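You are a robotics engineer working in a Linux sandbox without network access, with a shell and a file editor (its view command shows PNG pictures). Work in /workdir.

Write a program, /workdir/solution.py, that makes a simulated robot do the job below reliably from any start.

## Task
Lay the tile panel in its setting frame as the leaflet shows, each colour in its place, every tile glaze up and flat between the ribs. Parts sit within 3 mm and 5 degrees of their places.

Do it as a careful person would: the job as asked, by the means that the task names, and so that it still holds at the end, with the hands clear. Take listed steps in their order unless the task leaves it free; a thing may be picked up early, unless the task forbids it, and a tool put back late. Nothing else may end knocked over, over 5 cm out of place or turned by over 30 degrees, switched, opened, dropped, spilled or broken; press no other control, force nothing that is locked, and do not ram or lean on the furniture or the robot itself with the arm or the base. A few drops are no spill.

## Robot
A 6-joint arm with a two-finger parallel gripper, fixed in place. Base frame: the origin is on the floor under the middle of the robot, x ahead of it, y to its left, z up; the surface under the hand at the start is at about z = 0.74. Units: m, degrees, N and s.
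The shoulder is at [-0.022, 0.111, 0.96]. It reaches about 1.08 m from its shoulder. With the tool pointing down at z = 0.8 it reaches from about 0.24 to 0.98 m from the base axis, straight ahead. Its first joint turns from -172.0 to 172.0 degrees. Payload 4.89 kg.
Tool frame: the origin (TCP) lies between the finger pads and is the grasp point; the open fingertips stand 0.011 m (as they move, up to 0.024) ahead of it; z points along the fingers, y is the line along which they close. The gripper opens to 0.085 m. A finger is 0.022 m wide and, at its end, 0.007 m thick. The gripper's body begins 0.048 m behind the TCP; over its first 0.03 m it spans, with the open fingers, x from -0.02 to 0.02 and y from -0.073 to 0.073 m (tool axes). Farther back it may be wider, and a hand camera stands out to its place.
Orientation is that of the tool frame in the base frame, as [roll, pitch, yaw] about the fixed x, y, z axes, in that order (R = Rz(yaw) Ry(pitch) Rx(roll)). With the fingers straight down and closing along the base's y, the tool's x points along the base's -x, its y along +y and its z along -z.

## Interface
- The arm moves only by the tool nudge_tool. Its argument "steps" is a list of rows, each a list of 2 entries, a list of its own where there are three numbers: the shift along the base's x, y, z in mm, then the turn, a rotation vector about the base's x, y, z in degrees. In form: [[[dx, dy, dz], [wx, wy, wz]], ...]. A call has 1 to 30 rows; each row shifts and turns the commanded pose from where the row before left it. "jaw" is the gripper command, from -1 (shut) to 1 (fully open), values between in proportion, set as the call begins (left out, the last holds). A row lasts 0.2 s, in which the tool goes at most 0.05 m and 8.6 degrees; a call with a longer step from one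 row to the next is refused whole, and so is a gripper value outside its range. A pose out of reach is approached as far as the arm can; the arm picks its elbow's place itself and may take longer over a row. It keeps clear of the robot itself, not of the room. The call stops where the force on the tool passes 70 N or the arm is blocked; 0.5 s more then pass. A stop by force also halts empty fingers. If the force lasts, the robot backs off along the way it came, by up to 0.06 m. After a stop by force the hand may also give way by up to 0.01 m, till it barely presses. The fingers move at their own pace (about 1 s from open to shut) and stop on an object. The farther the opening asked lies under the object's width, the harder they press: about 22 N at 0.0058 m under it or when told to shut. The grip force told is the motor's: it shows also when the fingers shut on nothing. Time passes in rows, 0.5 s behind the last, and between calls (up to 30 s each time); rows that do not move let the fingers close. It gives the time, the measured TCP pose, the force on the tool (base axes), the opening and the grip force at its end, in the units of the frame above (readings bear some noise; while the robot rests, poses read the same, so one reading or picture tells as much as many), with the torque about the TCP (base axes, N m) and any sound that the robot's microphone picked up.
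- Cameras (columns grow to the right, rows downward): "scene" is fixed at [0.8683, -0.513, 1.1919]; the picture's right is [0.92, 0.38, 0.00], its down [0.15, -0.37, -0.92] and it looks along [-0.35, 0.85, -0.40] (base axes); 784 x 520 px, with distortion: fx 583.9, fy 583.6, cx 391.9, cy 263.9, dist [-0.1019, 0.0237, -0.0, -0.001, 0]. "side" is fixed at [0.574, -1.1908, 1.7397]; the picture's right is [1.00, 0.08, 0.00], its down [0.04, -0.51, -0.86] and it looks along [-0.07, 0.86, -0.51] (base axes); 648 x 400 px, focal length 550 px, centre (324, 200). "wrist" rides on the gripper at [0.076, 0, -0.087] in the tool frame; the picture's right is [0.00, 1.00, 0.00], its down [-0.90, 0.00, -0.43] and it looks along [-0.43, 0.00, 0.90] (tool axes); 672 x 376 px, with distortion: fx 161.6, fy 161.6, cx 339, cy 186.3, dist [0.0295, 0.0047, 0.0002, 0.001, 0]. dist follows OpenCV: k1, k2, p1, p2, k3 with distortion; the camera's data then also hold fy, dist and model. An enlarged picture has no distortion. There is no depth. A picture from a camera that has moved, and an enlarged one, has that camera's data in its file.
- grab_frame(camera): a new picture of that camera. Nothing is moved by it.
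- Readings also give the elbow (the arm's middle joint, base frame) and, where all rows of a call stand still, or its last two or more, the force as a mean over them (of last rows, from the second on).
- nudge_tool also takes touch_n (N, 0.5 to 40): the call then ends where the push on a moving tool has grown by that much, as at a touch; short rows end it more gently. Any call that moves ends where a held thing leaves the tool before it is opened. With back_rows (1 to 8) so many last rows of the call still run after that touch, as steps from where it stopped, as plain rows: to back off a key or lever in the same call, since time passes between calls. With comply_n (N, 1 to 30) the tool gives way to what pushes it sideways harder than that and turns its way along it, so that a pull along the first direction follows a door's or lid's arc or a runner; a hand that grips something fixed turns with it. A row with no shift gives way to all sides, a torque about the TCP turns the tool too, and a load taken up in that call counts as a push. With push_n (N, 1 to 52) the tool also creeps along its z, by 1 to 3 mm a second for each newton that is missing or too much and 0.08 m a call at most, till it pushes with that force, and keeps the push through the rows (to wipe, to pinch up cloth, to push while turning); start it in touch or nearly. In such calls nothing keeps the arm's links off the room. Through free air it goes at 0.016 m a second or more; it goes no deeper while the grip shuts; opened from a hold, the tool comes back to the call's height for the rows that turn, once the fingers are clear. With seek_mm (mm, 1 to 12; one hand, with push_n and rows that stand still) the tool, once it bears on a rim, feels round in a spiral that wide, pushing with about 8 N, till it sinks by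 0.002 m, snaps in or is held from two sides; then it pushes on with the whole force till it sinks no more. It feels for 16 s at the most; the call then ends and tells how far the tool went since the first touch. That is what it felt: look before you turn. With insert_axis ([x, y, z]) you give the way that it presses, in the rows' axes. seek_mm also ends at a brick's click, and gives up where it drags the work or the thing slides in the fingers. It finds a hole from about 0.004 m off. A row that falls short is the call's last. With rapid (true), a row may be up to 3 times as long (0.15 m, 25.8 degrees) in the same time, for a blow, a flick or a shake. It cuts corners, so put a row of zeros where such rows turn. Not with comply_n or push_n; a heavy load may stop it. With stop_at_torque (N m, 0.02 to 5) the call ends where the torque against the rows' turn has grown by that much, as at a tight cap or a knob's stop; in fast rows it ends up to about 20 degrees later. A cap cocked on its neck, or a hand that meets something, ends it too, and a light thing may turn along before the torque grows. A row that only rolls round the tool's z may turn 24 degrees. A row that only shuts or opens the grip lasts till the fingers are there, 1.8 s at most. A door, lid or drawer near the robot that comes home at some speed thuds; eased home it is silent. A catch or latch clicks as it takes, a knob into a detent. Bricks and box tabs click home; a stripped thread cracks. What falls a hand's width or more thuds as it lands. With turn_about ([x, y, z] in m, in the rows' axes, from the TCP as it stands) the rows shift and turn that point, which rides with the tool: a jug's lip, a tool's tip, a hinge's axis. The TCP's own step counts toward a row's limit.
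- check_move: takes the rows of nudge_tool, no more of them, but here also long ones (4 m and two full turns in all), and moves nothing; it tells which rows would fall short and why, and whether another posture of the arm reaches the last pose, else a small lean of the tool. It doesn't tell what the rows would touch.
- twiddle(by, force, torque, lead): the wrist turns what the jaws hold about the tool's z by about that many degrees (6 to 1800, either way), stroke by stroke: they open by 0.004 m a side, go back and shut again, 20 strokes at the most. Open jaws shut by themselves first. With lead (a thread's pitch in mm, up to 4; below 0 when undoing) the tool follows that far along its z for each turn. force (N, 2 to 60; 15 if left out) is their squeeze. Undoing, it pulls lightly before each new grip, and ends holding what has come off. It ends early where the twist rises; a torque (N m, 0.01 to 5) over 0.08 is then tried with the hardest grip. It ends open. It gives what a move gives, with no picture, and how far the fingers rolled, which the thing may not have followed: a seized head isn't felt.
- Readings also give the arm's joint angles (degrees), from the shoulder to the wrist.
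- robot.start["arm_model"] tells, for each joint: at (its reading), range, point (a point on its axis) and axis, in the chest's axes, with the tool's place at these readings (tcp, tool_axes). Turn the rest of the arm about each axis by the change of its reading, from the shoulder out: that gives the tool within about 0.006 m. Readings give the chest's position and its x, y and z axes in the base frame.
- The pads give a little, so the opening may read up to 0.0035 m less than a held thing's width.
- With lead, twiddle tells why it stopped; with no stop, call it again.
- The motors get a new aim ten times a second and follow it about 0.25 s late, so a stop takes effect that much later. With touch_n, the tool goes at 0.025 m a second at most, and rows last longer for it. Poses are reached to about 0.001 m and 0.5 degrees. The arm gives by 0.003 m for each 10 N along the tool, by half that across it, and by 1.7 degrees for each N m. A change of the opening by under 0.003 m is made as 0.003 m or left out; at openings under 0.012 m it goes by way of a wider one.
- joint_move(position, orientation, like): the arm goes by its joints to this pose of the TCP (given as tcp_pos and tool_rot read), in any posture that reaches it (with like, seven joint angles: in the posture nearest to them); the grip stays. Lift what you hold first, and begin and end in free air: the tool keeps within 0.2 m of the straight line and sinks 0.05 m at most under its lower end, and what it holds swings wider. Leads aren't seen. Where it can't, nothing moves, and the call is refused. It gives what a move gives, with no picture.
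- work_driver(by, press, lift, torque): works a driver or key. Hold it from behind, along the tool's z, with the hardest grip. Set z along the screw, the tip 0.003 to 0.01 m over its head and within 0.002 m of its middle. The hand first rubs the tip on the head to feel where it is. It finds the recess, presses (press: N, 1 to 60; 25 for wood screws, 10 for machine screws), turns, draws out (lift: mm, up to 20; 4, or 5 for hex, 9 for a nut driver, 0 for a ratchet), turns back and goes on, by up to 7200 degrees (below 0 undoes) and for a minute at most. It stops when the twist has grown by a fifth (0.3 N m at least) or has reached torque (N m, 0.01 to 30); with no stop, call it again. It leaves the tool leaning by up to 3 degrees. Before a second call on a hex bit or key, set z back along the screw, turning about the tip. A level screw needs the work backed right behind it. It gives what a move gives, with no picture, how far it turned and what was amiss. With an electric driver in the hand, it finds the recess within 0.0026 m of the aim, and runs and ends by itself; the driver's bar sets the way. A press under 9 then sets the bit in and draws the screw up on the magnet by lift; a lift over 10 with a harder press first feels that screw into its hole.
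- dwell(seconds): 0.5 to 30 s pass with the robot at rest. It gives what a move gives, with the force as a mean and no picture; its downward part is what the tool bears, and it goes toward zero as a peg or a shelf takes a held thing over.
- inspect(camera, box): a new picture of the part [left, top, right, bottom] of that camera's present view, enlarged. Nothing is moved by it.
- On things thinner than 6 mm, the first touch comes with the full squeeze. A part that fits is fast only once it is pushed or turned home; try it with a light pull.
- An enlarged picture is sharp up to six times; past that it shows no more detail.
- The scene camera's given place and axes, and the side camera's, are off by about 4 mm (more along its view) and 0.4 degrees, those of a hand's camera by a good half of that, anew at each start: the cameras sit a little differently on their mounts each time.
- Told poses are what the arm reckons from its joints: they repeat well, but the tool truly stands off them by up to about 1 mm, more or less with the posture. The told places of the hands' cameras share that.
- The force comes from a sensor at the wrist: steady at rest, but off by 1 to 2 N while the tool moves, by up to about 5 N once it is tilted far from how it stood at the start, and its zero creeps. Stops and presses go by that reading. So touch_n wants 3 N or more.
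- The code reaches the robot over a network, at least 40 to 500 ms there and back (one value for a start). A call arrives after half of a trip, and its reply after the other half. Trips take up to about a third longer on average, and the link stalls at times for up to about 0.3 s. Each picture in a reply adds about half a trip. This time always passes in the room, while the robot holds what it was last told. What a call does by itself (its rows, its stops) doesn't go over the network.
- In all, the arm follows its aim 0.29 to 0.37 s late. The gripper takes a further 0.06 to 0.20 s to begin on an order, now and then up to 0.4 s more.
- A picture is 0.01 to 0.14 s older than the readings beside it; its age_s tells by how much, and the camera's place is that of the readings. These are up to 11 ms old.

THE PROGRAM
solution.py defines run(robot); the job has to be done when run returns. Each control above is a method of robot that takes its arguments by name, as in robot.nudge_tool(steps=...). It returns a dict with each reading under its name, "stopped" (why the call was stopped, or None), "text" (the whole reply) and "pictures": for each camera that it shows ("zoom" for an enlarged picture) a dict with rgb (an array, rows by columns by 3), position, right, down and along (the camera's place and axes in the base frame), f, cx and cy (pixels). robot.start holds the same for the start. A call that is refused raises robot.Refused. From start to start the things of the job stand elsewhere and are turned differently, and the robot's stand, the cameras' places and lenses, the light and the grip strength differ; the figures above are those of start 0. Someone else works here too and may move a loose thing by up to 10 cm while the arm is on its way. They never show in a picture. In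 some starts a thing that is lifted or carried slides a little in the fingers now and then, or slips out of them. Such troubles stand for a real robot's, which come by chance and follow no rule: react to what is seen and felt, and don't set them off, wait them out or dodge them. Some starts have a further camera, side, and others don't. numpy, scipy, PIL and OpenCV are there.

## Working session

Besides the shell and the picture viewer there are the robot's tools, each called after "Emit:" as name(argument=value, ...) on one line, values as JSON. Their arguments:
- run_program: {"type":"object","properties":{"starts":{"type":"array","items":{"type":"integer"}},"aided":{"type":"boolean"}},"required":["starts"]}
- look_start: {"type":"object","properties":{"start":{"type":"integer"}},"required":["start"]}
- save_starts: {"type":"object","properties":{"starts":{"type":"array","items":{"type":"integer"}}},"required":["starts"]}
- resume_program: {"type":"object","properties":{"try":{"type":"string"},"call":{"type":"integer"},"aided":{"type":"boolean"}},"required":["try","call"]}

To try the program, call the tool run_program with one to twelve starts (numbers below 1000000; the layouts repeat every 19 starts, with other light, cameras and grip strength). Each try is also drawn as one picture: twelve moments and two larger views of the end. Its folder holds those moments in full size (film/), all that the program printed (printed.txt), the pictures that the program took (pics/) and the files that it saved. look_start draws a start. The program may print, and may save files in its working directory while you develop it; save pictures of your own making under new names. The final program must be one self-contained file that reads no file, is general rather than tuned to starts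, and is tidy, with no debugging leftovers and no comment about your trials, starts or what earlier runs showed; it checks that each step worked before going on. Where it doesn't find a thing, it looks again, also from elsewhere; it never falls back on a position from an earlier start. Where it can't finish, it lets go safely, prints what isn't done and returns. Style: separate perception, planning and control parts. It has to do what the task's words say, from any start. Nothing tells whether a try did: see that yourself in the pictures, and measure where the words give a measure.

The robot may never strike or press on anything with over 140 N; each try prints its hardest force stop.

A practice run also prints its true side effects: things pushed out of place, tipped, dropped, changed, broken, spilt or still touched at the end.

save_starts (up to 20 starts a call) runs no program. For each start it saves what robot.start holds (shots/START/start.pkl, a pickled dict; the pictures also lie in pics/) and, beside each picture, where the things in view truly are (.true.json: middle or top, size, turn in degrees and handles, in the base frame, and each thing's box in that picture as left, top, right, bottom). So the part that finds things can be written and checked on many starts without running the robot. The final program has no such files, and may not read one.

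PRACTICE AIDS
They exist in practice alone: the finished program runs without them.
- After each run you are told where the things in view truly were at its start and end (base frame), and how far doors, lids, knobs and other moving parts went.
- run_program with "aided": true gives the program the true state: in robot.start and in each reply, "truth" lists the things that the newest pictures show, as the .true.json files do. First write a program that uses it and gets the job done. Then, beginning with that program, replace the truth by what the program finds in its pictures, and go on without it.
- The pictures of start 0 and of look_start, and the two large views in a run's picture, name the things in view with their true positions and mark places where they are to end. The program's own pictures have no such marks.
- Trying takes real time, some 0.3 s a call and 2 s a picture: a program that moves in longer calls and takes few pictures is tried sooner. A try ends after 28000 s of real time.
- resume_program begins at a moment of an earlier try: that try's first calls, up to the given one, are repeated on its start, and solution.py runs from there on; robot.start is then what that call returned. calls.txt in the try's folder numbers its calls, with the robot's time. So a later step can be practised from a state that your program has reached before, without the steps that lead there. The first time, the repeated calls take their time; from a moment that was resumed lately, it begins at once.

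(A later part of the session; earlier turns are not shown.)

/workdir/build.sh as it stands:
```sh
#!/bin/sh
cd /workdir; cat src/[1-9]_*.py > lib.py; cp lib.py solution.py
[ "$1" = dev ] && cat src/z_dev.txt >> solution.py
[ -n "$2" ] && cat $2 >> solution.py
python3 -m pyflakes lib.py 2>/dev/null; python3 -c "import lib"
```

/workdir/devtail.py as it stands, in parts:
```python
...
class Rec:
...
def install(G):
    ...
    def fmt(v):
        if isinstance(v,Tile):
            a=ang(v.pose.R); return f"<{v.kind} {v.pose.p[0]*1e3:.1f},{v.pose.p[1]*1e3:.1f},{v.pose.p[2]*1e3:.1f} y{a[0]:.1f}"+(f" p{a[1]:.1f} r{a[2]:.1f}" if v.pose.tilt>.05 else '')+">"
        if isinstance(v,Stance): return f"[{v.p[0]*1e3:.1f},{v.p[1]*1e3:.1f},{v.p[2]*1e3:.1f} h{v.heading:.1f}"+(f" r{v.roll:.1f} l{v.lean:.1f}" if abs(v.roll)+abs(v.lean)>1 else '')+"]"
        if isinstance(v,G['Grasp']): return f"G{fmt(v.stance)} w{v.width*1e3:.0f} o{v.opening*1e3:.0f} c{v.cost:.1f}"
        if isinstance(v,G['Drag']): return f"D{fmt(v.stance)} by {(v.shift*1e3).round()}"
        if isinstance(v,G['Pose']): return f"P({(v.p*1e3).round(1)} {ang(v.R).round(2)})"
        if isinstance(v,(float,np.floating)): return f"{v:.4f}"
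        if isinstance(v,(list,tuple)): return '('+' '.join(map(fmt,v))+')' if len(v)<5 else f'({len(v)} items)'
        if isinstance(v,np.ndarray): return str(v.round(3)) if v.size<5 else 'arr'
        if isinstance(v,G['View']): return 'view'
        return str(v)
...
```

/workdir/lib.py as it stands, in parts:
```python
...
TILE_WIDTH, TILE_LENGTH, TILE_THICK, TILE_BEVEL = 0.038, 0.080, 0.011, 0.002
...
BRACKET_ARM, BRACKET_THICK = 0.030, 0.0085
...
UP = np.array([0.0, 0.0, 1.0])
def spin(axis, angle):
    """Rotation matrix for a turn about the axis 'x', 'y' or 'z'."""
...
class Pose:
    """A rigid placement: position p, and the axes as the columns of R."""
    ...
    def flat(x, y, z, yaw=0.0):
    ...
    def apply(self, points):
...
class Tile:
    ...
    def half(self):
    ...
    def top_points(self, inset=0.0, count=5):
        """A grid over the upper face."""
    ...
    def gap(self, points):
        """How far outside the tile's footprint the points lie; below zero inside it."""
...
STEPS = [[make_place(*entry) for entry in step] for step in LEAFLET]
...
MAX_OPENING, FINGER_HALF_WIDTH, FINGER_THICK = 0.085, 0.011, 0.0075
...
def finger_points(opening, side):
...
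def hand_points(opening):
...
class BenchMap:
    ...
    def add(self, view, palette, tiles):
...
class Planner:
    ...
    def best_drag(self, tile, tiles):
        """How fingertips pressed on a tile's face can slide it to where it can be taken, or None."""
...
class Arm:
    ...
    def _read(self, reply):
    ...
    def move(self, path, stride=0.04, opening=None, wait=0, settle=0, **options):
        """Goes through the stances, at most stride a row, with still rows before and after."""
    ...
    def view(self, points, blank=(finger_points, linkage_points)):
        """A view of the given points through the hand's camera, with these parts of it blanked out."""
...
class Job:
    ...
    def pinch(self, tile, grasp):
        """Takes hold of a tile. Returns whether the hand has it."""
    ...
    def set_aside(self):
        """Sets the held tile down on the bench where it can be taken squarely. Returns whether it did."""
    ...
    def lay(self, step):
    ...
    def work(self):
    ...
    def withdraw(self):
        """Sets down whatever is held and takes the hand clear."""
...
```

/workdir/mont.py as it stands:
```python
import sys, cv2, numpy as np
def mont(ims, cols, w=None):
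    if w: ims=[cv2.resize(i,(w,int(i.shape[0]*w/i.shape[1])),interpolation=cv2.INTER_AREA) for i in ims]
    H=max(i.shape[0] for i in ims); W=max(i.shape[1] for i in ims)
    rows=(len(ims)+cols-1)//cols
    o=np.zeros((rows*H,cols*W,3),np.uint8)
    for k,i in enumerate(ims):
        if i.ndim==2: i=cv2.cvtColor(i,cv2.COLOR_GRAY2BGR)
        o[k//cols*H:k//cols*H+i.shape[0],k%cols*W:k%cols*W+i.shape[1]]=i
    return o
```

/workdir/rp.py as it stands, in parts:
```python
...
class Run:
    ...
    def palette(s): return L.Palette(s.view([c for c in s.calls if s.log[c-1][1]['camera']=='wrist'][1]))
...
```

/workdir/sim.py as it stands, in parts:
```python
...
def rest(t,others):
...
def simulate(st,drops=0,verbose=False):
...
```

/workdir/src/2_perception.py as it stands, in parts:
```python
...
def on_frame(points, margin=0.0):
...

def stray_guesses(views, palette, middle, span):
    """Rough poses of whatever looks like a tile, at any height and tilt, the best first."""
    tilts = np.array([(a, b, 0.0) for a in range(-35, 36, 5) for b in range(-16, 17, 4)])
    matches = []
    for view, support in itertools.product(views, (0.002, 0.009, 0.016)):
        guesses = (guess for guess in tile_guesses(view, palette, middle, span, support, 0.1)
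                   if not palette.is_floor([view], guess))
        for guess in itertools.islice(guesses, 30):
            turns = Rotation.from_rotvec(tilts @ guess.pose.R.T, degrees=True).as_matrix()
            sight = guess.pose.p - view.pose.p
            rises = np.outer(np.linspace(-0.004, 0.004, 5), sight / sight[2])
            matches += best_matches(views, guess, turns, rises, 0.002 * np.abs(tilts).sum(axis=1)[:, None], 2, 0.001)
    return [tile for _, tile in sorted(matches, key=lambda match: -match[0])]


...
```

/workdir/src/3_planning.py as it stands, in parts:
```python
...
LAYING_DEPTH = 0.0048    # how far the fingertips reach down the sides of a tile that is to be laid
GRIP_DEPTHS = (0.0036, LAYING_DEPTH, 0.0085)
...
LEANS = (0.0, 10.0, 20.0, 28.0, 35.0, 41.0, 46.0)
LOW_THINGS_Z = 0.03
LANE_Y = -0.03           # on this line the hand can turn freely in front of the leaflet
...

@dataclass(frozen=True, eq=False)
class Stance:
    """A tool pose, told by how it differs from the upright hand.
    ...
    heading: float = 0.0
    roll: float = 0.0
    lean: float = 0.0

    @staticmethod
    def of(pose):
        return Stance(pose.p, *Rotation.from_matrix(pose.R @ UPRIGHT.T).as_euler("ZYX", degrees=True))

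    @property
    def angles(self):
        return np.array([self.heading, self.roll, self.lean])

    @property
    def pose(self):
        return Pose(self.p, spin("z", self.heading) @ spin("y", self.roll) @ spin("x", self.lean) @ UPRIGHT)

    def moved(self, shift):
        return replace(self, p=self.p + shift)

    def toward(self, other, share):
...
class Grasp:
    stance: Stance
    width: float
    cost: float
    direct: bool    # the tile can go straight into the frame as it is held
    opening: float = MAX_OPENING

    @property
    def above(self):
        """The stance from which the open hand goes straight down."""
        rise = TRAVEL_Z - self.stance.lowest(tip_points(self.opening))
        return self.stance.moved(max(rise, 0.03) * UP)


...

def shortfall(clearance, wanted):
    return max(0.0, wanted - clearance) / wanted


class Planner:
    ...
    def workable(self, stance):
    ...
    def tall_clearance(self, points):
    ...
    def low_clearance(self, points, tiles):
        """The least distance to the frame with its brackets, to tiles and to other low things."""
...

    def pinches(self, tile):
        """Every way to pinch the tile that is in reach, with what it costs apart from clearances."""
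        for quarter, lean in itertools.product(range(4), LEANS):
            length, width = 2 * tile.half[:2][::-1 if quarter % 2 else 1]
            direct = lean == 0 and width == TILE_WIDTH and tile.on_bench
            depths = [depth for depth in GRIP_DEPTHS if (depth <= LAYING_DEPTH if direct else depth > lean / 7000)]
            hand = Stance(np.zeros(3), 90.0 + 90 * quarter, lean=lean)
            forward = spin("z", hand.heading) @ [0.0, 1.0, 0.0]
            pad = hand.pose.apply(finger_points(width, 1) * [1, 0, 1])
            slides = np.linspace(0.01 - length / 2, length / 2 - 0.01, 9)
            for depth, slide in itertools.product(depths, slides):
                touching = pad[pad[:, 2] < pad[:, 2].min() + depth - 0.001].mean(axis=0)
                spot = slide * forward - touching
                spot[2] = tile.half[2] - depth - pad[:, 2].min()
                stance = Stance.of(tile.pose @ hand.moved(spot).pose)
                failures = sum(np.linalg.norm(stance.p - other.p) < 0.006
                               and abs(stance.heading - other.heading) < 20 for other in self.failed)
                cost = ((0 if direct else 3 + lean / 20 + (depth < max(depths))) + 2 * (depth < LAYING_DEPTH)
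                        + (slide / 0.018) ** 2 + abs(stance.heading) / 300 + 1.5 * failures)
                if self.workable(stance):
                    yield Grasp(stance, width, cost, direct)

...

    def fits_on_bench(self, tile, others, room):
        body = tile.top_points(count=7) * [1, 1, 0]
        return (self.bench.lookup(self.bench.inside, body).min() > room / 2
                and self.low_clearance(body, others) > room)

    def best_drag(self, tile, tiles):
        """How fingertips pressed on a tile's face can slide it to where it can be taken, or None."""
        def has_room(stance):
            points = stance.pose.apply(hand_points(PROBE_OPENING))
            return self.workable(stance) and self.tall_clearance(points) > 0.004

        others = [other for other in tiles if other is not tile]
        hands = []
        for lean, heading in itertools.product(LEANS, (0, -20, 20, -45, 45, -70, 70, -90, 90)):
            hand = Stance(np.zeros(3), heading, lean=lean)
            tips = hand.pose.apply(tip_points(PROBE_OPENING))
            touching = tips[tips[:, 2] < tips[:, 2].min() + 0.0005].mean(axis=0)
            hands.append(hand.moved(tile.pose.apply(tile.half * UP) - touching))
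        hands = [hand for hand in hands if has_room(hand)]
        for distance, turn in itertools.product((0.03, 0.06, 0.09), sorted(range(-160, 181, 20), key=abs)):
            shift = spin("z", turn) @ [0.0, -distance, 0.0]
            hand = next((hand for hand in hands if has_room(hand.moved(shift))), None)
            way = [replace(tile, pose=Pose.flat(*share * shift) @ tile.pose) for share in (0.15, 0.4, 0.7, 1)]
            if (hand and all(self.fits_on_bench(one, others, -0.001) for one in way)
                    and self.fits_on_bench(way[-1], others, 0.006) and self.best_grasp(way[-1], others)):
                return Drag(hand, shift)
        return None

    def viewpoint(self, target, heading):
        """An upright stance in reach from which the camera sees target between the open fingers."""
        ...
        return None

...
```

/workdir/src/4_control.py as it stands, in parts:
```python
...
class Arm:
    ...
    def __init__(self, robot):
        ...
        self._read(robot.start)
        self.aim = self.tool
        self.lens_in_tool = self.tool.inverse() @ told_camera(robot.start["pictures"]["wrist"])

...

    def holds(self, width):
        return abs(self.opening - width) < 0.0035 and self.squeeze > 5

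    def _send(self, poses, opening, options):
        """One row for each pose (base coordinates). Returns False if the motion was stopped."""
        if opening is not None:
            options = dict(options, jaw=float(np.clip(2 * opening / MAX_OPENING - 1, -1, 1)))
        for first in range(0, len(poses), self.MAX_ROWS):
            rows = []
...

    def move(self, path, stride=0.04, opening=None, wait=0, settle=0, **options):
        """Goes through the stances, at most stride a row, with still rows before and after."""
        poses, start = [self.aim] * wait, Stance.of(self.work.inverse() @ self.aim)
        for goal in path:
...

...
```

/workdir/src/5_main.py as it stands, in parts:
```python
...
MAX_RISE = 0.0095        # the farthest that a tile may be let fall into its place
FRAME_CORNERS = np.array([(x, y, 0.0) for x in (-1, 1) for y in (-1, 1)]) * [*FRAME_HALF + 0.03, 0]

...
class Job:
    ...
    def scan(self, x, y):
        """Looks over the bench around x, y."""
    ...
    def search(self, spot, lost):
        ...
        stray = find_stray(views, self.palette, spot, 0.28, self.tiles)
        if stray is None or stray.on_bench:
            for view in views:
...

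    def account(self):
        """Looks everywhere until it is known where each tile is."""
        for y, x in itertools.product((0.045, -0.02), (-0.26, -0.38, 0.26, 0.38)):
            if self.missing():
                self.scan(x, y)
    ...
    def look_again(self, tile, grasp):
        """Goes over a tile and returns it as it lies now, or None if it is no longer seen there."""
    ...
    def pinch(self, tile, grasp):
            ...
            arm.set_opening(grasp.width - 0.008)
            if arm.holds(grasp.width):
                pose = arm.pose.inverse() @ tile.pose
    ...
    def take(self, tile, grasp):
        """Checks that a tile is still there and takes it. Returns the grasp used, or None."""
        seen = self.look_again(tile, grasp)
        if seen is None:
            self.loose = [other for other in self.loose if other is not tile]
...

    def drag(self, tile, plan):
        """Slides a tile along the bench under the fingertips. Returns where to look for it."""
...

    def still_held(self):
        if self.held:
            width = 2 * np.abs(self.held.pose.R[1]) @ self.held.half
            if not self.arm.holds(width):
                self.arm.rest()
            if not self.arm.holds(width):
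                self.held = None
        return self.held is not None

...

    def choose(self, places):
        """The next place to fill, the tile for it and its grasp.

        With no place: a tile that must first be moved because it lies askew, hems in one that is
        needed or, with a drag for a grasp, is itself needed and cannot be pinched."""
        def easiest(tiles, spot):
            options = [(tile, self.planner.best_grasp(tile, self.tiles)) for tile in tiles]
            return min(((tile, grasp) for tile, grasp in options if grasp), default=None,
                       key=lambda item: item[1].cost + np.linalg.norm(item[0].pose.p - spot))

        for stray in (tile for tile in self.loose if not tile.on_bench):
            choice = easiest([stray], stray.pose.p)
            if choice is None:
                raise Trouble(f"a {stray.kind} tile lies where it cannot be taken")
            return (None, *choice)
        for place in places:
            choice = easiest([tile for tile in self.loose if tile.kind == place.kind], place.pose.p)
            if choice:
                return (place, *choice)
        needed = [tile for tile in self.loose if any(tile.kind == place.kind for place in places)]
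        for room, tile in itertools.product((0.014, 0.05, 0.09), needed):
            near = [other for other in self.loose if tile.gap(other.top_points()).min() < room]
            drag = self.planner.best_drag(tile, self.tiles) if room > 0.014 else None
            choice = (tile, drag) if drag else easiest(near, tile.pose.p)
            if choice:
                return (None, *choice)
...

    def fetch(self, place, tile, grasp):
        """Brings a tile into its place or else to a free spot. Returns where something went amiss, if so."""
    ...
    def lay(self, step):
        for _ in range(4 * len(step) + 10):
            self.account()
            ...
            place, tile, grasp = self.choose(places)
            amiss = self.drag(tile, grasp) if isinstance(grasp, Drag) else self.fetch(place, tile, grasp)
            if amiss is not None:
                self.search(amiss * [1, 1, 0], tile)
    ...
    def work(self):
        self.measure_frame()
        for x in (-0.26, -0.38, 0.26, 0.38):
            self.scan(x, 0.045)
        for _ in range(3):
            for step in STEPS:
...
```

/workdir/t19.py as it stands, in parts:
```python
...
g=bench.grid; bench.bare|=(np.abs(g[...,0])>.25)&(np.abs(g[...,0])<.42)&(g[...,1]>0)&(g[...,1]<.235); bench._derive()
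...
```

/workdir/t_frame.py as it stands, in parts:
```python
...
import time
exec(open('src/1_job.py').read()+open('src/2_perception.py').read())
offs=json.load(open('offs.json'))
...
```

```bash
cd /workdir && cp -r src src_bak14 && python3 - <<'E'
import re
def sub(path,old,new,count=1):
    s=open(path).read(); assert s.count(old)>=1,(path,old); open(path,'w').write(s.replace(old,new,count))
def cut(path,a,b):
    s=open(path).read(); i=s.index(a); j=s.index(b,i); open(path,'w').write(s[:i]+s[j:])
P='src/3_planning.py'
cut(P,'@dataclass(frozen=True, eq=False)\nclass Drag','def shortfall')
cut(P,'    def best_drag','    def viewpoint')
sub(P,'''    width: float
    cost: float
''','''    width: float    # from side to side of the tile
    span: float     # what the fingers must straddle: more than the width if they come askew
    cost: float
''')
sub(P,'''LOW_THINGS_Z = 0.03''','''ASKEW = (-15.0, 15.0, -30.0, 30.0, 45.0)
LOW_THINGS_Z = 0.03''')
s=open(P).read(); i=s.index('    def pinches'); j=s.index('    def fits_on_bench')
s=s[:i]+'''    def pinches(self, tile, turns):
        """Every pinch in reach, this far off square to the tile, with its cost apart from clearances."""
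        for quarter, turn, lean in itertools.product(range(4), turns, LEANS):
            length, width = 2 * tile.half[:2][::-1 if quarter % 2 else 1]
            cosine, sine = np.abs(spin("z", turn)[0, :2])
            span = min(width * cosine + length * sine, (width + 0.04 * sine) / cosine)
            if span > TILE_LENGTH:
                continue
            direct = lean == turn == 0 and width == TILE_WIDTH and tile.on_bench
            depths = GRIP_DEPTHS[:2] if direct else [depth for depth in GRIP_DEPTHS if depth > lean / 7000]
            hand = Stance(np.zeros(3), 90.0 + 90 * quarter + turn, lean=lean)
            forward = spin("z", hand.heading - turn) @ [0.0, 1.0, 0.0]
            pad = hand.pose.apply(finger_points(width, 1) * [1, 0, 1])
            play = (length - width) / 2 if turn else length / 2 - 0.01
            for depth, slide in itertools.product(depths, np.unique(np.linspace(-play, play, 9))):
                touching = pad[pad[:, 2] < pad[:, 2].min() + depth - 0.001].mean(axis=0)
                spot = slide * forward - touching
                spot[2] = tile.half[2] - depth - pad[:, 2].min()
                stance = Stance.of(tile.pose @ hand.moved(spot).pose)
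                failures = sum(np.linalg.norm(stance.p - other.p) < 0.006
                               and abs(stance.heading - other.heading) < 10 for other in self.failed)
                cost = ((0 if direct else 3 + lean / 20 + abs(turn) / 30 + (depth < max(depths)))
                        + 2 * (depth < LAYING_DEPTH) + (slide / 0.018) ** 2 + abs(stance.heading) / 300
                        + 1.5 * failures)
                if self.workable(stance):
                    yield Grasp(stance, width, span, cost, direct)

    def best_grasp(self, tile, others):
        """The cheapest grasp with room for the hand: square to the tile if it can be, else askew; or None."""
        near = [other for other in others
                if other is not tile and np.linalg.norm(other.pose.p - tile.pose.p) < 0.2]
        return self.cheapest(self.pinches(tile, (0.0,)), near) or self.cheapest(self.pinches(tile, ASKEW), near)

    def cheapest(self, grasps, tiles):
        best = None
        for grasp in sorted(grasps, key=lambda one: one.cost):
            if best and grasp.cost >= best.cost:
                break
            for margin in (0.005, 0.0035, 0.0022):
                opening = min(grasp.span + 2 * margin, MAX_OPENING)
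                points = grasp.stance.pose.apply(hand_points(opening))
                low, tall = self.low_clearance(points, tiles), self.tall_clearance(points)
                cost = (grasp.cost + 3 * shortfall(low, 0.003) + 4 * shortfall(tall, 0.012)
                        + 2 * shortfall((opening - grasp.span) / 2, 0.005))
                if (low > 0.0005 and tall > -0.004 and points[:, 2].min() > 0.001
                        and (best is None or cost < best.cost)):
                    best = replace(grasp, opening=opening, cost=cost)
        return best

'''+s[j:]
open(P,'w').write(s)

P='src/4_control.py'
sub(P,'''    def holds(self, width):
        return abs(self.opening - width) < 0.0035 and self.squeeze > 5
''','''    @property
    def holding(self):
        return self.opening > self.asked_opening + 0.0045 and self.squeeze > 5
''')
sub(P,'''        self.aim = self.tool
        self.lens''','''        self.aim, self.asked_opening = self.tool, self.opening
        self.lens''')
sub(P,'''        if opening is not None:
''','''        if opening is not None:
            self.asked_opening = opening
''')
sub(P,'''opening=None, wait=0, settle=0, **options):
        """Goes through the stances, at most stride a row, with still rows before and after."""
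        poses, start = [self.aim] * wait, Stance''','''opening=None, settle=0, **options):
        """Goes through the stances, at most stride a row, and stands still for settle rows."""
        poses, start = [], Stance''')

P='src/2_perception.py'
sub(P,'''def stray_guesses''','''def lies_flat(tile, others):
    """Whether a roughly measured tile lies on the bench alone: level, or with nothing to prop it up."""
    points = tile.top_points(count=9)
    propped = on_frame(points, BRACKET_THICK).any() or any(other.gap(points).min() < 0 for other in others)
    return tile.on_bench or (tile.pose.tilt < 10 and not propped)


def stray_guesses''')

P='src/5_main.py'
sub(P,'if stray is None or stray.on_bench:','if stray is None or lies_flat(stray, self.loose):')
cut(P,'    def drag(','    def still_held')
sub(P,'if arm.holds(grasp.width):','if arm.holding and arm.opening < grasp.span + 0.0035:')
sub(P,'''        if self.held:
            width = 2 * np.abs(self.held.pose.R[1]) @ self.held.half
            if not self.arm.holds(width):
                self.arm.rest()
            if not self.arm.holds(width):
                self.held = None
''','''        if self.held and not self.arm.holding:
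            self.arm.rest()
            if not self.arm.holding:
                self.held = None
''')
sub(P,'''        seen = self.look_again(tile, grasp)
''','''        seen = grasp and self.look_again(tile, grasp)
''')
s=open(P).read(); i=s.index('    def choose'); j=s.index('    def fetch')
s=s[:i]+'''    def choose(self, places):
        """The next place to fill, the tile for it and its grasp.

        With no place: a tile that must first be moved, as it lies on others or hems in one that is
        needed. With no grasp either: a tile that cannot be taken as it seems to lie."""
        def easiest(tiles, spot):
            options = [(tile, self.planner.best_grasp(tile, self.tiles)) for tile in tiles]
            return min(((tile, grasp) for tile, grasp in options if grasp), default=None,
                       key=lambda item: item[1].cost + np.linalg.norm(item[0].pose.p - spot))

        for stray in (tile for tile in self.loose if not tile.on_bench):
            return None, stray, self.planner.best_grasp(stray, self.tiles)
        for place in places:
            choice = easiest([tile for tile in self.loose if tile.kind == place.kind], place.pose.p)
            if choice:
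                return (place, *choice)
        needed = [tile for tile in self.loose if any(tile.kind == place.kind for place in places)]
        for room, tile in itertools.product((0.014, 0.05), needed):
            choice = easiest([other for other in self.loose if tile.gap(other.top_points()).min() < room],
                             tile.pose.p)
            if choice:
                return (None, *choice)
        return None, needed[0], None

'''+s[j:]
open(P,'w').write(s)
sub(P,'''        for _ in range(4 * len(step) + 10):''','''        for _ in range(TRIES_PER_TILE * len(step)):''')
sub(P,'''            amiss = self.drag(tile, grasp) if isinstance(grasp, Drag) else self.fetch(place, tile, grasp)
''','''            amiss = self.fetch(place, tile, grasp)
''')
sub(P,'''FRAME_CORNERS =''','''TRIES_PER_TILE = 7
SCAN_SPOTS = ((-0.26, -0.02), (-0.38, -0.02), (-0.38, 0.045), (-0.26, 0.045),
              (0.26, 0.045), (0.38, 0.045), (0.38, -0.02), (0.26, -0.02))
FRAME_CORNERS =''')
sub(P,'''        for y, x in itertools.product((0.045, -0.02), (-0.26, -0.38, 0.26, 0.38)):
''','''        for x, y in SCAN_SPOTS:
''')
sub(P,'''        for x in (-0.26, -0.38, 0.26, 0.38):
            self.scan(x, 0.045)
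''','''        for x, y in SCAN_SPOTS:
            self.scan(x, y)
''')
sub('devtail.py','''        if isinstance(v,G['Drag']): return f"D{fmt(v.stance)} by {(v.shift*1e3).round()}"
''','')
sub('devtail.py','w{v.width*1e3:.0f} o','w{v.span*1e3:.0f} o')
E
./build.sh dev; cat sim.py; cat t19.py
```

```text
"""offline planning simulation over all layouts, with drops"""
from rp import *
import json,sys,time
from scipy.optimize import linprog
offs=json.load(open('offs.json'))
r=Run(12,0); pal=r.palette(); bench=L.BenchMap(); wr=[c for c in r.calls if r.log[c-1][1]['camera']=='wrist']
bench.add(r.view(wr[1]),pal,[])
for c,x in ((22,-.26),(24,-.38),(26,.26),(28,.38)):
    v=r.view(c); bench.add(v,pal,L.find_loose_tiles(v,pal,np.array([x,.065,0]),.44))
U=np.array([1,-1,0])/2**.5; V=np.array([1,1,0])/2**.5
def setup(st):
    start=pickle.load(open(f'shots/{st}/start.pkl','rb')); o=offs[str(st)]
    work=L.Pose(r.work.p+o[0]*U+o[1]*V,r.work.R); tiles=[]
    for cam in ('scene','side','wrist'):
        try: d=json.load(open(f'shots/{st}/pics/000_{cam}.true.json'))
        except FileNotFoundError: continue
        for t in [v for v in d.values() if isinstance(v,list)][0]:
            if 'tile' not in t['name']: continue
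            p=work.local(np.array(t['centre'])); col,sh,_=t['name'].split()
            if all(np.linalg.norm(p[:2]-k.pose.p[:2])>.01 for k in tiles): tiles.append(L.Tile(sh,L.Pose.flat(*p[:2],.0055,t['yaw']-work.yaw),(col,)))
    j=L.Job.__new__(L.Job); j.loose=tiles; j.laid=[]; j.bench=bench
    for sh,col,x,y in (('square','white',-.265,.145),('square','grey',-.395,.145),('long','green',.226,.055)):
        need=sum(p.kind==f'{col} {sh}' for p in L.PLACES)
        if sum(t.kind==f'{col} {sh}' for t in tiles)<need: tiles.append(L.Tile(sh,L.Pose.flat(x,y,.0055,90),(col,)))
    j.planner=L.Planner(L.Reach(start),work,bench); return j
def rest(t,others):
    yaw=t.pose.yaw; p=t.pose.p; near=[o for o in others if np.linalg.norm(o.pose.p[:2]-p[:2])<.1]
    flat=L.replace(t,pose=L.Pose.flat(p[0],p[1],0,yaw)); pts=flat.top_points(.0015,36); loc=flat.pose.local(pts)[:,:2]
    h=L.ground_heights(pts,near); c=np.abs(pts[:,:2])-L.FRAME_HALF-L.BRACKET_THICK+L.BRACKET_ARM/2
    h=np.maximum(h,.008*(L.box_gap(c,.015)<0)*~L.on_frame(pts))
    s=linprog([1,0,0],A_ub=-np.c_[np.ones(len(h)),loc],b_ub=-h,bounds=[(None,None)]*3).x
    n=L.unit(np.array([-s[1],-s[2],1])); R=L.Rotation.from_rotvec(np.cross([0,0,1],n)/max(1e-9,np.linalg.norm(n[:2]))*np.arccos(n[2])).as_matrix()
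    return L.replace(t,pose=L.Pose(np.array([p[0],p[1],s[0]+.0055/n[2]]),flat.pose.R@R))
def held_of(tile,g):
    pose=g.stance.pose.inverse()@tile.pose; return L.replace(tile,pose=L.Pose(pose.p*[1,0,1],pose.R))
def simulate(st,drops=0,verbose=False):
    j=setup(st); rng=np.random.default_rng(st); log=[]; bad=[]; n=0; carries=0
    for step in L.STEPS:
        for _ in range(50):
            places=[p for p in step if p not in j.laid]
            if not places: break
            try: place,tile,g=j.choose(places)
            except L.Trouble as e: return log+[str(e)],bad,n
            if isinstance(g,L.Drag):
                j.loose.remove(tile); j.loose.append(L.replace(tile,pose=L.Pose.flat(*g.shift)@tile.pose)); log.append(f'DRAG h{g.stance.heading} l{g.stance.lean} {(g.shift*1e3).round()}'); continue
            j.loose.remove(tile); held=held_of(tile,g); carries+=1
            if place and g.direct:
                goal=j.planner.laying_stance(g.stance,held,place,j.laid)
                if not j.planner.workable(goal): log.append(f'UNREACHABLE place {place.pose.p}')
            else:
                goal=j.planner.resting_stance(g.stance,held,g.width+.006,j.tiles)
                if goal is None: return log+[f'no room {tile.kind} {tile.pose.p}'],bad,n
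                log.append(f"{tile.kind[:2]+tile.kind[3]+tile.shape[0]}({tile.pose.p[0]*1e3:.0f},{tile.pose.p[1]*1e3:.0f})h{g.stance.heading:.0f}l{g.stance.lean:.0f}w{g.width*1e3:.0f}c{g.cost:.1f}>({goal.p[0]*1e3:.0f},{goal.p[1]*1e3:.0f})"+('' if place else 'B'))
            a,b=(s.lifting(held.corners,L.CARRY_Z) for s in (g.stance,goal)); path=[a]+j.planner.route(a,b,g.width)
            lens=np.array([max(np.linalg.norm(p.p-q.p)/.03,np.abs(p.angles-q.angles).sum()/8) for p,q in zip(path,path[1:])])
            for _ in range(drops):
                k=rng.choice(len(lens),p=lens/lens.sum()); s=path[k].toward(path[k+1],min(1,rng.uniform(0,1.1))).moved(np.r_[rng.normal(0,.001,2),0])
                t=rest(L.replace(held,pose=s.pose@held.pose),j.tiles); n+=1
                if j.planner.best_grasp(t,j.tiles+[t]) is None: bad.append((t,list(j.tiles),place))
            if place and g.direct: j.laid.append(place)
            else:
                pose=goal.pose@held.pose; j.loose.append(L.replace(held,pose=L.Pose.flat(*pose.p[:2],.0055,pose.yaw)))
    return log+[f'{carries} carries'],bad,n
if __name__=='__main__':
    for st in range(19):
        t=time.time(); log,_,_=simulate(st); print(st,f'{time.time()-t:.0f}s',' '.join(log))
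from sim import *
from multiprocessing import Pool
cv2.setNumThreads(1)
# fill the finger bumps
g=bench.grid; bench.bare|=(np.abs(g[...,0])>.25)&(np.abs(g[...,0])<.42)&(g[...,1]>0)&(g[...,1]<.235); bench._derive()
def moved(st,n=60):
    j=setup(st); rng=np.random.default_rng(st); out=[]
    while len(out)<n:
        t=j.loose[rng.integers(19)]; d=rng.uniform(.02,.1); a=rng.uniform(0,7)
        m=L.replace(t,pose=L.Pose.flat(t.pose.p[0]+d*np.cos(a),t.pose.p[1]+d*np.sin(a),.0055,t.pose.yaw+rng.uniform(-35,35)))
        others=[o for o in j.loose if o is not t]; body=m.top_points(count=9)*[1,1,0]
        if j.planner.low_clearance(body,others)<.003 or bench.lookup(bench.inside,body).min()<0: continue
        out.append((m,others))
    return j,out
def f(st):
    j,out=moved(st); res=[]
    for m,others in out:
        g=j.planner.best_grasp(m,others) or j.planner.best_grasp(m,[])
        if not g: res.append((m.shape[0],bool(j.planner.best_drag(m,others)),bool(j.planner.best_drag(m,[])),round(m.pose.p[0]*1e3),round(m.pose.p[1]*1e3),round(m.pose.yaw%m.symmetry)))
    return st,res
if __name__=='__main__':
    with Pool(2) as p:
        for st,res in p.map(f,[0,1,2,6,9,13],1): print(st,len(res),res)
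```

```bash
cd /workdir && python3 - <<'E'
s=open('sim.py').read()
i=s.index('            if isinstance(g,L.Drag)'); j=s.index('            j.loose.remove(tile); held')
s=s[:i]+"            if g is None: return log+[f'CANNOT {tile.kind} {tile.pose.p}'],bad,n\n"+s[j:]
s=s.replace("w{g.width*1e3:.0f}c","w{g.span*1e3:.0f}c")
open('sim.py','w').write(s)
s=open('t19.py').read()
s=s.replace("bool(j.planner.best_drag(m,others)),bool(j.planner.best_drag(m,[])),","")
s=s.replace("        if not g: res","        if g and g.span>g.width+.001: res.append('a')\n        if not g: res").replace('n=60','n=150')
open('t19.py','w').write(s)
E
python3 sim.py; python3 t19.py
```

```text
0 4s 19 carries
1 5s gres(330,144)h-0l10w38c3.5>(330,119) grys(395,144)h-0l20w38c4.0>(390,87) 21 carries
2 7s whts(264,162)h32l35w52c5.9>(270,113) gres(330,145)h-0l20w38c4.0>(315,87) grys(395,145)h-0l28w38c4.4>(360,54) 22 carries
3 4s 19 carries
4 5s gres(328,144)h-0l10w38c3.5>(330,119) grys(414,138)h6l20w38c4.0>(405,72) 21 carries
5 4s 19 carries
6 5s gres(329,145)h-0l10w38c3.5>(330,119) grys(413,163)h-37l20w38c4.1>(405,72) 21 carries
7 4s 19 carries
8 4s grys(395,145)h-0l10w38c3.5>(390,119) 20 carries
9 4s grys(395,144)h-0l10w38c3.5>(390,119) 20 carries
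10 5s grys(411,145)h-44l20w38c4.1>(390,87) 20 carries
11 4s 19 carries
12 7s whts(265,145)h-0l35w38c5.0>(270,104) gres(330,145)h-0l20w38c4.0>(315,87) grys(395,145)h-0l28w38c4.4>(360,54) 22 carries
13 10s whtl(358,54)h-0l10w38c3.7>(300,-54) whts(265,144)h-0l35w38c4.9>(240,77) gres(338,135)h-14l28w38c4.4>(315,41) grys(395,144)h-0l46w38c5.4>(390,-28) 23 carries
14 4s grys(395,145)h-0l10w38c3.5>(375,119) 20 carries
15 4s grys(395,145)h-0l10w38c3.5>(375,119) 20 carries
16 4s 19 carries
17 5s gres(329,145)h-0l10w38c3.5>(330,119) grys(394,144)h-0l20w38c4.0>(375,87) 21 carries
18 4s grys(395,145)h-0l10w38c3.5>(375,119) 20 carries
0 1 ['a']
1 10 ['a', 'a', 'a', 'a', 'a', 'a', 'a', 'a', ('s', 243, 198, 15), 'a']
2 16 ['a', 'a', 'a', 'a', 'a', ('s', 232, 161, 88), 'a', 'a', 'a', 'a', 'a', 'a', 'a', ('s', 255, 210, 61), ('s', 237, 179, 6), ('s', 236, 201, 77)]
6 6 [('s', -237, 196, 75), ('s', -263, 213, 8), 'a', 'a', 'a', 'a']
9 8 ['a', 'a', 'a', 'a', 'a', ('s', 242, 199, 8), 'a', ('s', 254, 215, 17)]
13 21 [('s', 414, 188, 61), ('s', 370, 201, 15), 'a', ('s', -256, 214, 79), 'a', ('s', 405, 176, 3), 'a', ('s', 270, 205, 80), 'a', 'a', 'a', ('s', 387, 198, 6), 'a', 'a', 'a', ('s', 370, 203, 79), ('s', 397, 173, 78), ('s', 410, 186, 80), 'a', 'a', ('s', 389, 192, 66)]
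```

```bash
cd /workdir && cat > resume.py <<'E'
"""dev: rebuild a Job for resume_program.  job=rebuild(G,robot,run,start,unlaid=[(x,y) mm])"""
import rp, numpy as np
class R2:
    def __init__(s,robot,start): s.r=robot; s.start=start; s.Refused=robot.Refused
    def __getattr__(s,n): return getattr(s.r,n)
def rebuild(G,robot,n,st,unlaid):
    r=rp.Run(n,st); job=G['Job'](R2(robot,r.start)); arm=job.arm; P=G['Pose']
    arm.work,arm.mount=P(r.work.p,r.work.R),P(r.mount.p,r.mount.R)
    arm._read(robot.start); arm.aim=arm.tool; arm.asked_opening=arm.opening
    job.palette=r.palette(); job.planner=G['Planner'](job.reach,arm.work,job.bench)
    wr=[c for c in r.calls if r.log[c-1][1]['camera']=='wrist']; job.bench.add(r.view(wr[1]),job.palette,[])
    job.laid=[p for p in G['PLACES'] if all(np.hypot(p.pose.p[0]*1e3-x,p.pose.p[1]*1e3-y)>2 for x,y in unlaid)]
    return job
E
cat > x_res.txt <<'E'

def run0(robot):
    import resume
    job=resume.rebuild(globals(),robot,14,2,[(105,63)])
    for x,y in SCAN_SPOTS[4:]: job.scan(x,y)
    pl=job.planner
    print('first', job.fetch(None,job.loose[0],pl.best_grasp(job.loose[0],job.tiles)))
    for turn,lean in ((15,0),(30,0),(45,0),(-15,28),(30,28),(45,28),(-30,41),(45,41),(15,46)):
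        job.scan(.3,.03); t=job.loose[0]
        g=pl.cheapest([g for g in pl.pinches(t,(turn,)) if abs(g.stance.lean-lean)<1],job.laid)
        if g is None: say(f'none {turn} {lean}'); continue
        say(f'TEST {turn} {lean} {fmt(t)} {fmt(g)}'); job.loose.remove(t)
        if job.pinch(t,g):
            job.arm.move([job.arm.stance.moved(.02*UP)],.012); job.arm.move([job.arm.stance.moved([.03,-.04,0])],.03)
            job.set_aside(); say(f'guess {fmt(job.loose)}')
    for step in STEPS: job.lay(step)
    job.withdraw()
_G=dict(globals()); globals()['run']=run0
E
python3 - <<'E'
s=open('/workdir/x_res.txt').read().replace("_G=dict(globals()); globals()['run']=run0\n","run=run0\n")
open('/workdir/x_res.txt','w').write(s)
E
cat lib.py x_res.txt src/z_dev.txt > solution.py; sed -i 's/^def run0(robot):/def run0(robot):\n    import sys; sys.path.insert(0,"\/workdir")/' solution.py; tail -30 solution.py | head -8
```

```text
    for part in (job.work, job.withdraw):
        try:
            part()
        except (Trouble, robot.Refused) as trouble:
            print(f"Not done: {trouble}. {len(PLACES) - len(job.laid)} of {len(PLACES)} tiles are not laid.")

def run0(robot):
    import sys; sys.path.insert(0,"/workdir")
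```

Emit:
resume_program(try="014_start2", call=470)

```text
start 2: the program ran to its end; ended at 1021 s after 123 calls; force stops 0; side effects: none; picture: runs/016_start2/film.png
truly, at the start (base frame, m): green long tile middle [0.555, 0.516, 0.754], turned 45.0 degrees; grey long tile middle [0.431, 0.484, 0.754], turned 45.0 degrees; white square tile middle [0.545, 0.653, 0.754], turned 45.0 degrees; green long tile middle [0.89, 0.025, 0.754], turned 45.0 degrees; grey long tile middle [0.937, -0.022, 0.754], turned 45.0 degrees; white square tile middle [0.977, 0.245, 0.754], turned 17.0 degrees; green long tile middle [0.384, 0.531, 0.754], turned 45.0 degrees; grey square tile middle [1.058, 0.14, 0.754], turned 45.0 degrees; white long tile middle [0.337, 0.578, 0.754], turned 45.0 degrees; green long tile middle [0.797, 0.118, 0.754], turned 45.0 degrees; grey long tile middle [0.921, 0.149, 0.754], turned 45.0 degrees; white long tile middle [0.968, 0.103, 0.754], turned 45.0 degrees; grey long tile middle [0.508, 0.562, 0.754], turned 45.0 degrees; white long tile middle [0.477, 0.438, 0.754], turned 45.0 degrees; green square tile middle [1.012, 0.186, 0.754], turned 45.0 degrees; grey long tile middle [0.462, 0.609, 0.754], turned 45.0 degrees
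truly, at the end (base frame, m): green long tile middle [0.542, 0.361, 0.759], turned -45.0 degrees; grey long tile middle [0.631, 0.421, 0.759], turned 45.0 degrees; white square tile middle [0.617, 0.466, 0.759], turned 45.0 degrees; green long tile middle [0.751, 0.183, 0.759], turned 45.0 degrees; grey long tile middle [0.721, 0.243, 0.759], turned 135.0 degrees; white square tile middle [0.795, 0.288, 0.759], turned 45.0 degrees; green long tile middle [0.601, 0.362, 0.759], turned 135.0 degrees; grey square tile middle [0.825, 0.258, 0.759], turned 45.0 degrees; white long tile middle [0.751, 0.302, 0.759], turned 45.0 degrees; green long tile middle [0.72, 0.362, 0.759], turned 135.0 degrees; grey long tile middle [0.661, 0.243, 0.759], turned 135.0 degrees; white long tile middle [0.691, 0.302, 0.759], turned 45.0 degrees; grey long tile middle [0.572, 0.421, 0.759], turned 45.0 degrees; white long tile middle [0.632, 0.302, 0.759], turned 45.0 degrees; green square tile middle [0.706, 0.198, 0.759], turned 45.0 degrees; grey long tile middle [0.78, 0.243, 0.759], turned 135.0 degrees
first [0.268 0.156 0.053]
laid 19 calls 123 clock 1021.4 real 181 cpu 19
```

```bash
cd /workdir && cut -c1-190 runs/016_start2/log.txt
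```

```text
   3 scan (0.2600 0.0450) -> None 1 loose
   5 scan (0.3800 0.0450) -> None 1 loose
   7 scan (0.3800 -0.0200) -> None 1 loose
   9 scan (0.2600 -0.0200) -> None 1 loose
  11 look_again  -> <white square 264.0,161.3,5.5 y62.0> 
  14 pinch  -> True at [267.7,156.4,31.9 h32.1 r0.0 l28.0] w42.1 f34 held <white square 7.0,0.0,26.1 y-116.9 p-13.5 r155.2>
  15 STOP stopped in row 3: the held thing left the tool; the commanded pose is now the measured one at [267.4,156.4,53.2 h32.2 r0.1 l27.9] goal [267.7,156.4,54.9 h32.1 r0.0 l28.0] F[0.6, 0.
  16 measure_held  -> False at [267.5,156.4,53.1 h32.2 r0.1 l28.0] w30.4 f0 held None
  16 set_aside  -> False at [267.5,156.4,53.1 h32.2 r0.1 l28.0] w30.4 f0 held None
  19 scan (0.3000 0.0300) -> None 1 loose
  19 none 15 0
  21 scan (0.3000 0.0300) -> None 1 loose
  21 none 30 0
  23 scan (0.3000 0.0300) -> None 1 loose
  23 none 45 0
  25 scan (0.3000 0.0300) -> None 1 loose
  25 TEST -15 28 <white square 256.8,164.4,5.5 y40.2> G[258.5,160.8,27.9 h25.2 r0.0 l28.0] w47 o57 c9.5
  29 pinch  -> True at [259.1,160.8,29.4 h25.4 r-0.2 l28.1] w40.8 f30 held <white square 7.4,0.0,23.1 y-103.0 p-7.1 r152.7>
  34 measure_held  -> True at [284.4,101.2,52.2 h0.1 r0.0 l28.1] w40.3 f28 held <white square 7.9,0.3,22.9 y-102.9 p-7.0 r152.7>
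  35 STOP touch at [284.6,101.1,30.0 h0.1 r0.0 l28.1] goal [284.9,100.7,24.4 h0.0 r-0.2 l28.1] F[0.3, 0.4, 2.0] w40.3
  37 set_aside  -> True at [284.6,101.2,41.3 h0.1 r0.0 l28.1] w46.8 f0 held None
  37 guess (<white square 284.3,105.0,5.5 y14.8>)
  40 scan (0.3000 0.0300) -> None 1 loose
  40 TEST 30 28 <white square 284.9,106.1,5.5 y7.8> G[287.3,103.0,27.9 h37.8 r-0.0 l28.0] w52 o62 c5.5
  44 pinch  -> True at [289.2,101.5,33.0 h37.5 r-0.7 l28.0] w41.6 f34 held <white square 7.3,0.0,27.2 y-63.0 p12.9 r154.9>
  45 STOP stopped in row 2: the held thing left the tool; the commanded pose is now the measured one at [288.2,102.1,50.8 h37.5 r-0.7 l28.0] goal [289.2,101.5,53.0 h37.5 r-0.7 l28.0] F[0.5, 
  48 measure_held  -> False at [318.3,62.1,55.6 h37.6 r-0.6 l28.0] w29.6 f0 held None
  48 set_aside  -> False at [318.3,62.1,55.6 h37.6 r-0.6 l28.0] w29.6 f0 held None
  48 guess ()
  51 scan (0.3000 0.0300) -> None 1 loose
  51 TEST 45 28 <white square 288.5,113.1,5.5 y23.2> G[287.1,109.4,27.9 h-21.8 r0.0 l28.0] w54 o64 c6.0
  55 pinch  -> True at [287.5,109.3,28.7 h-21.9 r-0.0 l28.2] w54.3 f33 held <white square 7.5,0.0,22.3 y-131.4 p-19.5 r159.3>
  59 measure_held  -> True at [314.8,55.9,51.5 h-0.1 r0.1 l28.3] w54.3 f34 held <white square 8.6,0.0,21.7 y-131.4 p-19.5 r159.3>
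  60 STOP touch at [314.6,55.9,28.9 h-0.2 r0.1 l28.3] goal [315.0,56.1,23.7 h0.0 r-0.0 l28.2] F[1.1, 0.0, 1.4] w54.3
  62 set_aside  -> True at [314.8,56.0,41.0 h-0.3 r0.0 l28.3] w60.8 f0 held None
  62 guess (<white square 314.6,58.6,5.5 y44.8>)
  65 scan (0.3000 0.0300) -> None 1 loose
  65 TEST -30 41 <white square 315.4,59.9,5.5 y44.3> G[317.6,51.3,27.0 h14.3 r0.0 l41.0] w52 o62 c6.1
  68 pinch  -> True at [317.7,50.4,28.9 h14.8 r0.0 l40.9] w42.4 f34 held <white square 7.9,-0.0,24.1 y-113.1 p-18.8 r143.0>
  73 measure_held  -> True at [345.1,-9.6,52.6 h-0.1 r-0.2 l40.9] w40.8 f31 held <white square 7.1,1.1,24.0 y-113.1 p-18.8 r143.0>
  74 STOP touch at [344.8,-9.5,30.4 h-0.1 r-0.1 l41.0] goal [345.0,-9.8,23.3 h0.0 r0.0 l40.9] F[-0.2, 1.2, 1.7] w40.8
  76 set_aside  -> True at [344.7,-9.5,41.8 h-0.1 r-0.1 l40.9] w47.3 f0 held None
  76 guess (<white square 343.8,0.8,5.5 y29.4>)
  79 scan (0.3000 0.0300) -> None 1 loose
  79 TEST 45 41 <white square 342.8,7.3,5.5 y11.1> G[337.9,-0.1,27.0 h-33.9 r0.0 l41.0] w54 o64 c6.7
  82 pinch  -> True at [338.1,0.0,27.6 h-33.6 r-0.2 l41.1] w54.3 f34 held <white square 8.0,0.0,22.3 y-126.7 p-27.7 r148.3>
  87 measure_held  -> True at [375.1,-38.8,51.0 h0.1 r-0.1 l41.1] w54.3 f33 held <white square 8.8,0.1,22.0 y-126.7 p-27.6 r148.3>
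  88 STOP touch at [375.3,-38.6,27.7 h0.1 r-0.1 l41.2] goal [374.9,-38.6,22.9 h0.0 r-0.2 l41.1] F[0.4, 2.0, 1.5] w54.3
  90 set_aside  -> True at [375.1,-38.6,39.4 h0.1 r-0.1 l41.1] w60.8 f0 held None
  90 guess (<white square 375.2,-30.7,5.5 y44.8>)
  93 scan (0.3000 0.0300) -> None 1 loose
  93 TEST 15 46 <white square 375.8,-30.1,5.5 y44.9> G[371.5,-37.6,26.3 h-30.1 r0.0 l46.0] w47 o57 c5.9
  97 pinch  -> True at [372.0,-37.5,26.9 h-30.1 r-0.1 l46.1] w40.8 f31 held <white square 9.6,0.0,20.8 y-158.9 p-44.1 r165.1>
 102 measure_held  -> True at [405.7,-83.7,50.1 h0.0 r-0.1 l45.9] w40.3 f30 held <white square 10.2,0.2,20.8 y-159.0 p-44.1 r165.1>
 103 STOP touch at [405.2,-83.4,27.4 h-0.1 r-0.2 l46.0] goal [404.9,-83.3,22.3 h0.0 r-0.1 l46.1] F[0.2, 0.6, 2.0] w40.3
 105 set_aside  -> True at [405.3,-83.5,39.0 h-0.0 r-0.1 l46.0] w46.8 f0 held None
 105 guess (<white square 405.1,-75.5,5.5 y75.0>)
 105 choose  -> (<white square 105.0,63.0,10.5 y90.0> <white square 405.1,-75.5,5.5 y75.0> G[405.1,-75.5,29.1 h-15.0] w38 o48 c0.1) 
 108 look_again  -> <white square 405.4,-75.3,5.5 y82.1> 
 111 pinch  -> True at [405.7,-75.2,29.7 h-8.1] w38.5 f33 held <white square 0.1,0.0,24.2 y179.9 p-0.1 r-180.0>
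 114 measure_held  -> True at [104.0,63.5,53.0 h-0.1] w38.5 f33 held <white square 0.3,-0.2,24.2 y179.9 p-0.1 r-180.0>
 122 press  -> -0.0001 
```

```bash
cd /workdir && cat > ed.py <<'E'
def sub(path,old,new,count=1):
    s=open(path).read(); assert s.count(old)>=1,(path,old); open(path,'w').write(s.replace(old,new,count))
def cut(path,a,b,new=''):
    s=open(path).read(); i=s.index(a); j=s.index(b,i); open(path,'w').write(s[:i]+new+s[j:])
J,PE,PL,C,M=('src/'+n+'.py' for n in ('1_job','2_perception','3_planning','4_control','5_main'))
E
python3 - <<'E'
from ed import *
sub(PL,'ASKEW = (-15.0, 15.0, -30.0, 30.0, 45.0)','ASKEW_COSTS = {45.0: 0.5, -15.0: 1.0, 15.0: 1.0, -30.0: 4.0, 30.0: 4.0}')
sub(PL,'self.pinches(tile, ASKEW), near','self.pinches(tile, ASKEW_COSTS), near')
sub(PL,'3 + lean / 20 + abs(turn) / 30 + (depth < max(depths)))','3 + lean / 20 + (depth < max(depths))) + ASKEW_COSTS.get(turn, 0)')
E
cat > x_off.txt <<'E'

# ---- injected placement errors ----
_rng = np.random.default_rng()
_let_in = Job.let_in
_S = {'tried': set()}
def _let_in2(self, place):
    if id(place) in _S['tried']:
        return _let_in(self, place)
    _S['tried'].add(id(place))
    a, d, y = _rng.uniform(0, 7), _rng.uniform(0.0018, 0.005), _rng.normal(0, 2.5)
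    off = Pose.flat(*(place.pose.p + d * np.array([np.cos(a), np.sin(a), 0])), place.pose.yaw + y)
    say(f"INJECT off {d*np.cos(a)*1e3:.1f},{d*np.sin(a)*1e3:.1f} yaw {y:.1f}")
    return _let_in(self, replace(place, pose=off))
Job.let_in = _let_in2
E
./build.sh dev x_off.txt; python3 - <<'E'
from sim import *
for st in (2,): print(st,simulate(st)[0])
E
```

```text
2 ['whts(264,162)h17l46w54c6.8>(255,111)', 'gres(330,145)h-0l20w38c4.0>(315,87)', 'grys(395,145)h-0l28w38c4.4>(360,54)', '22 carries']
```

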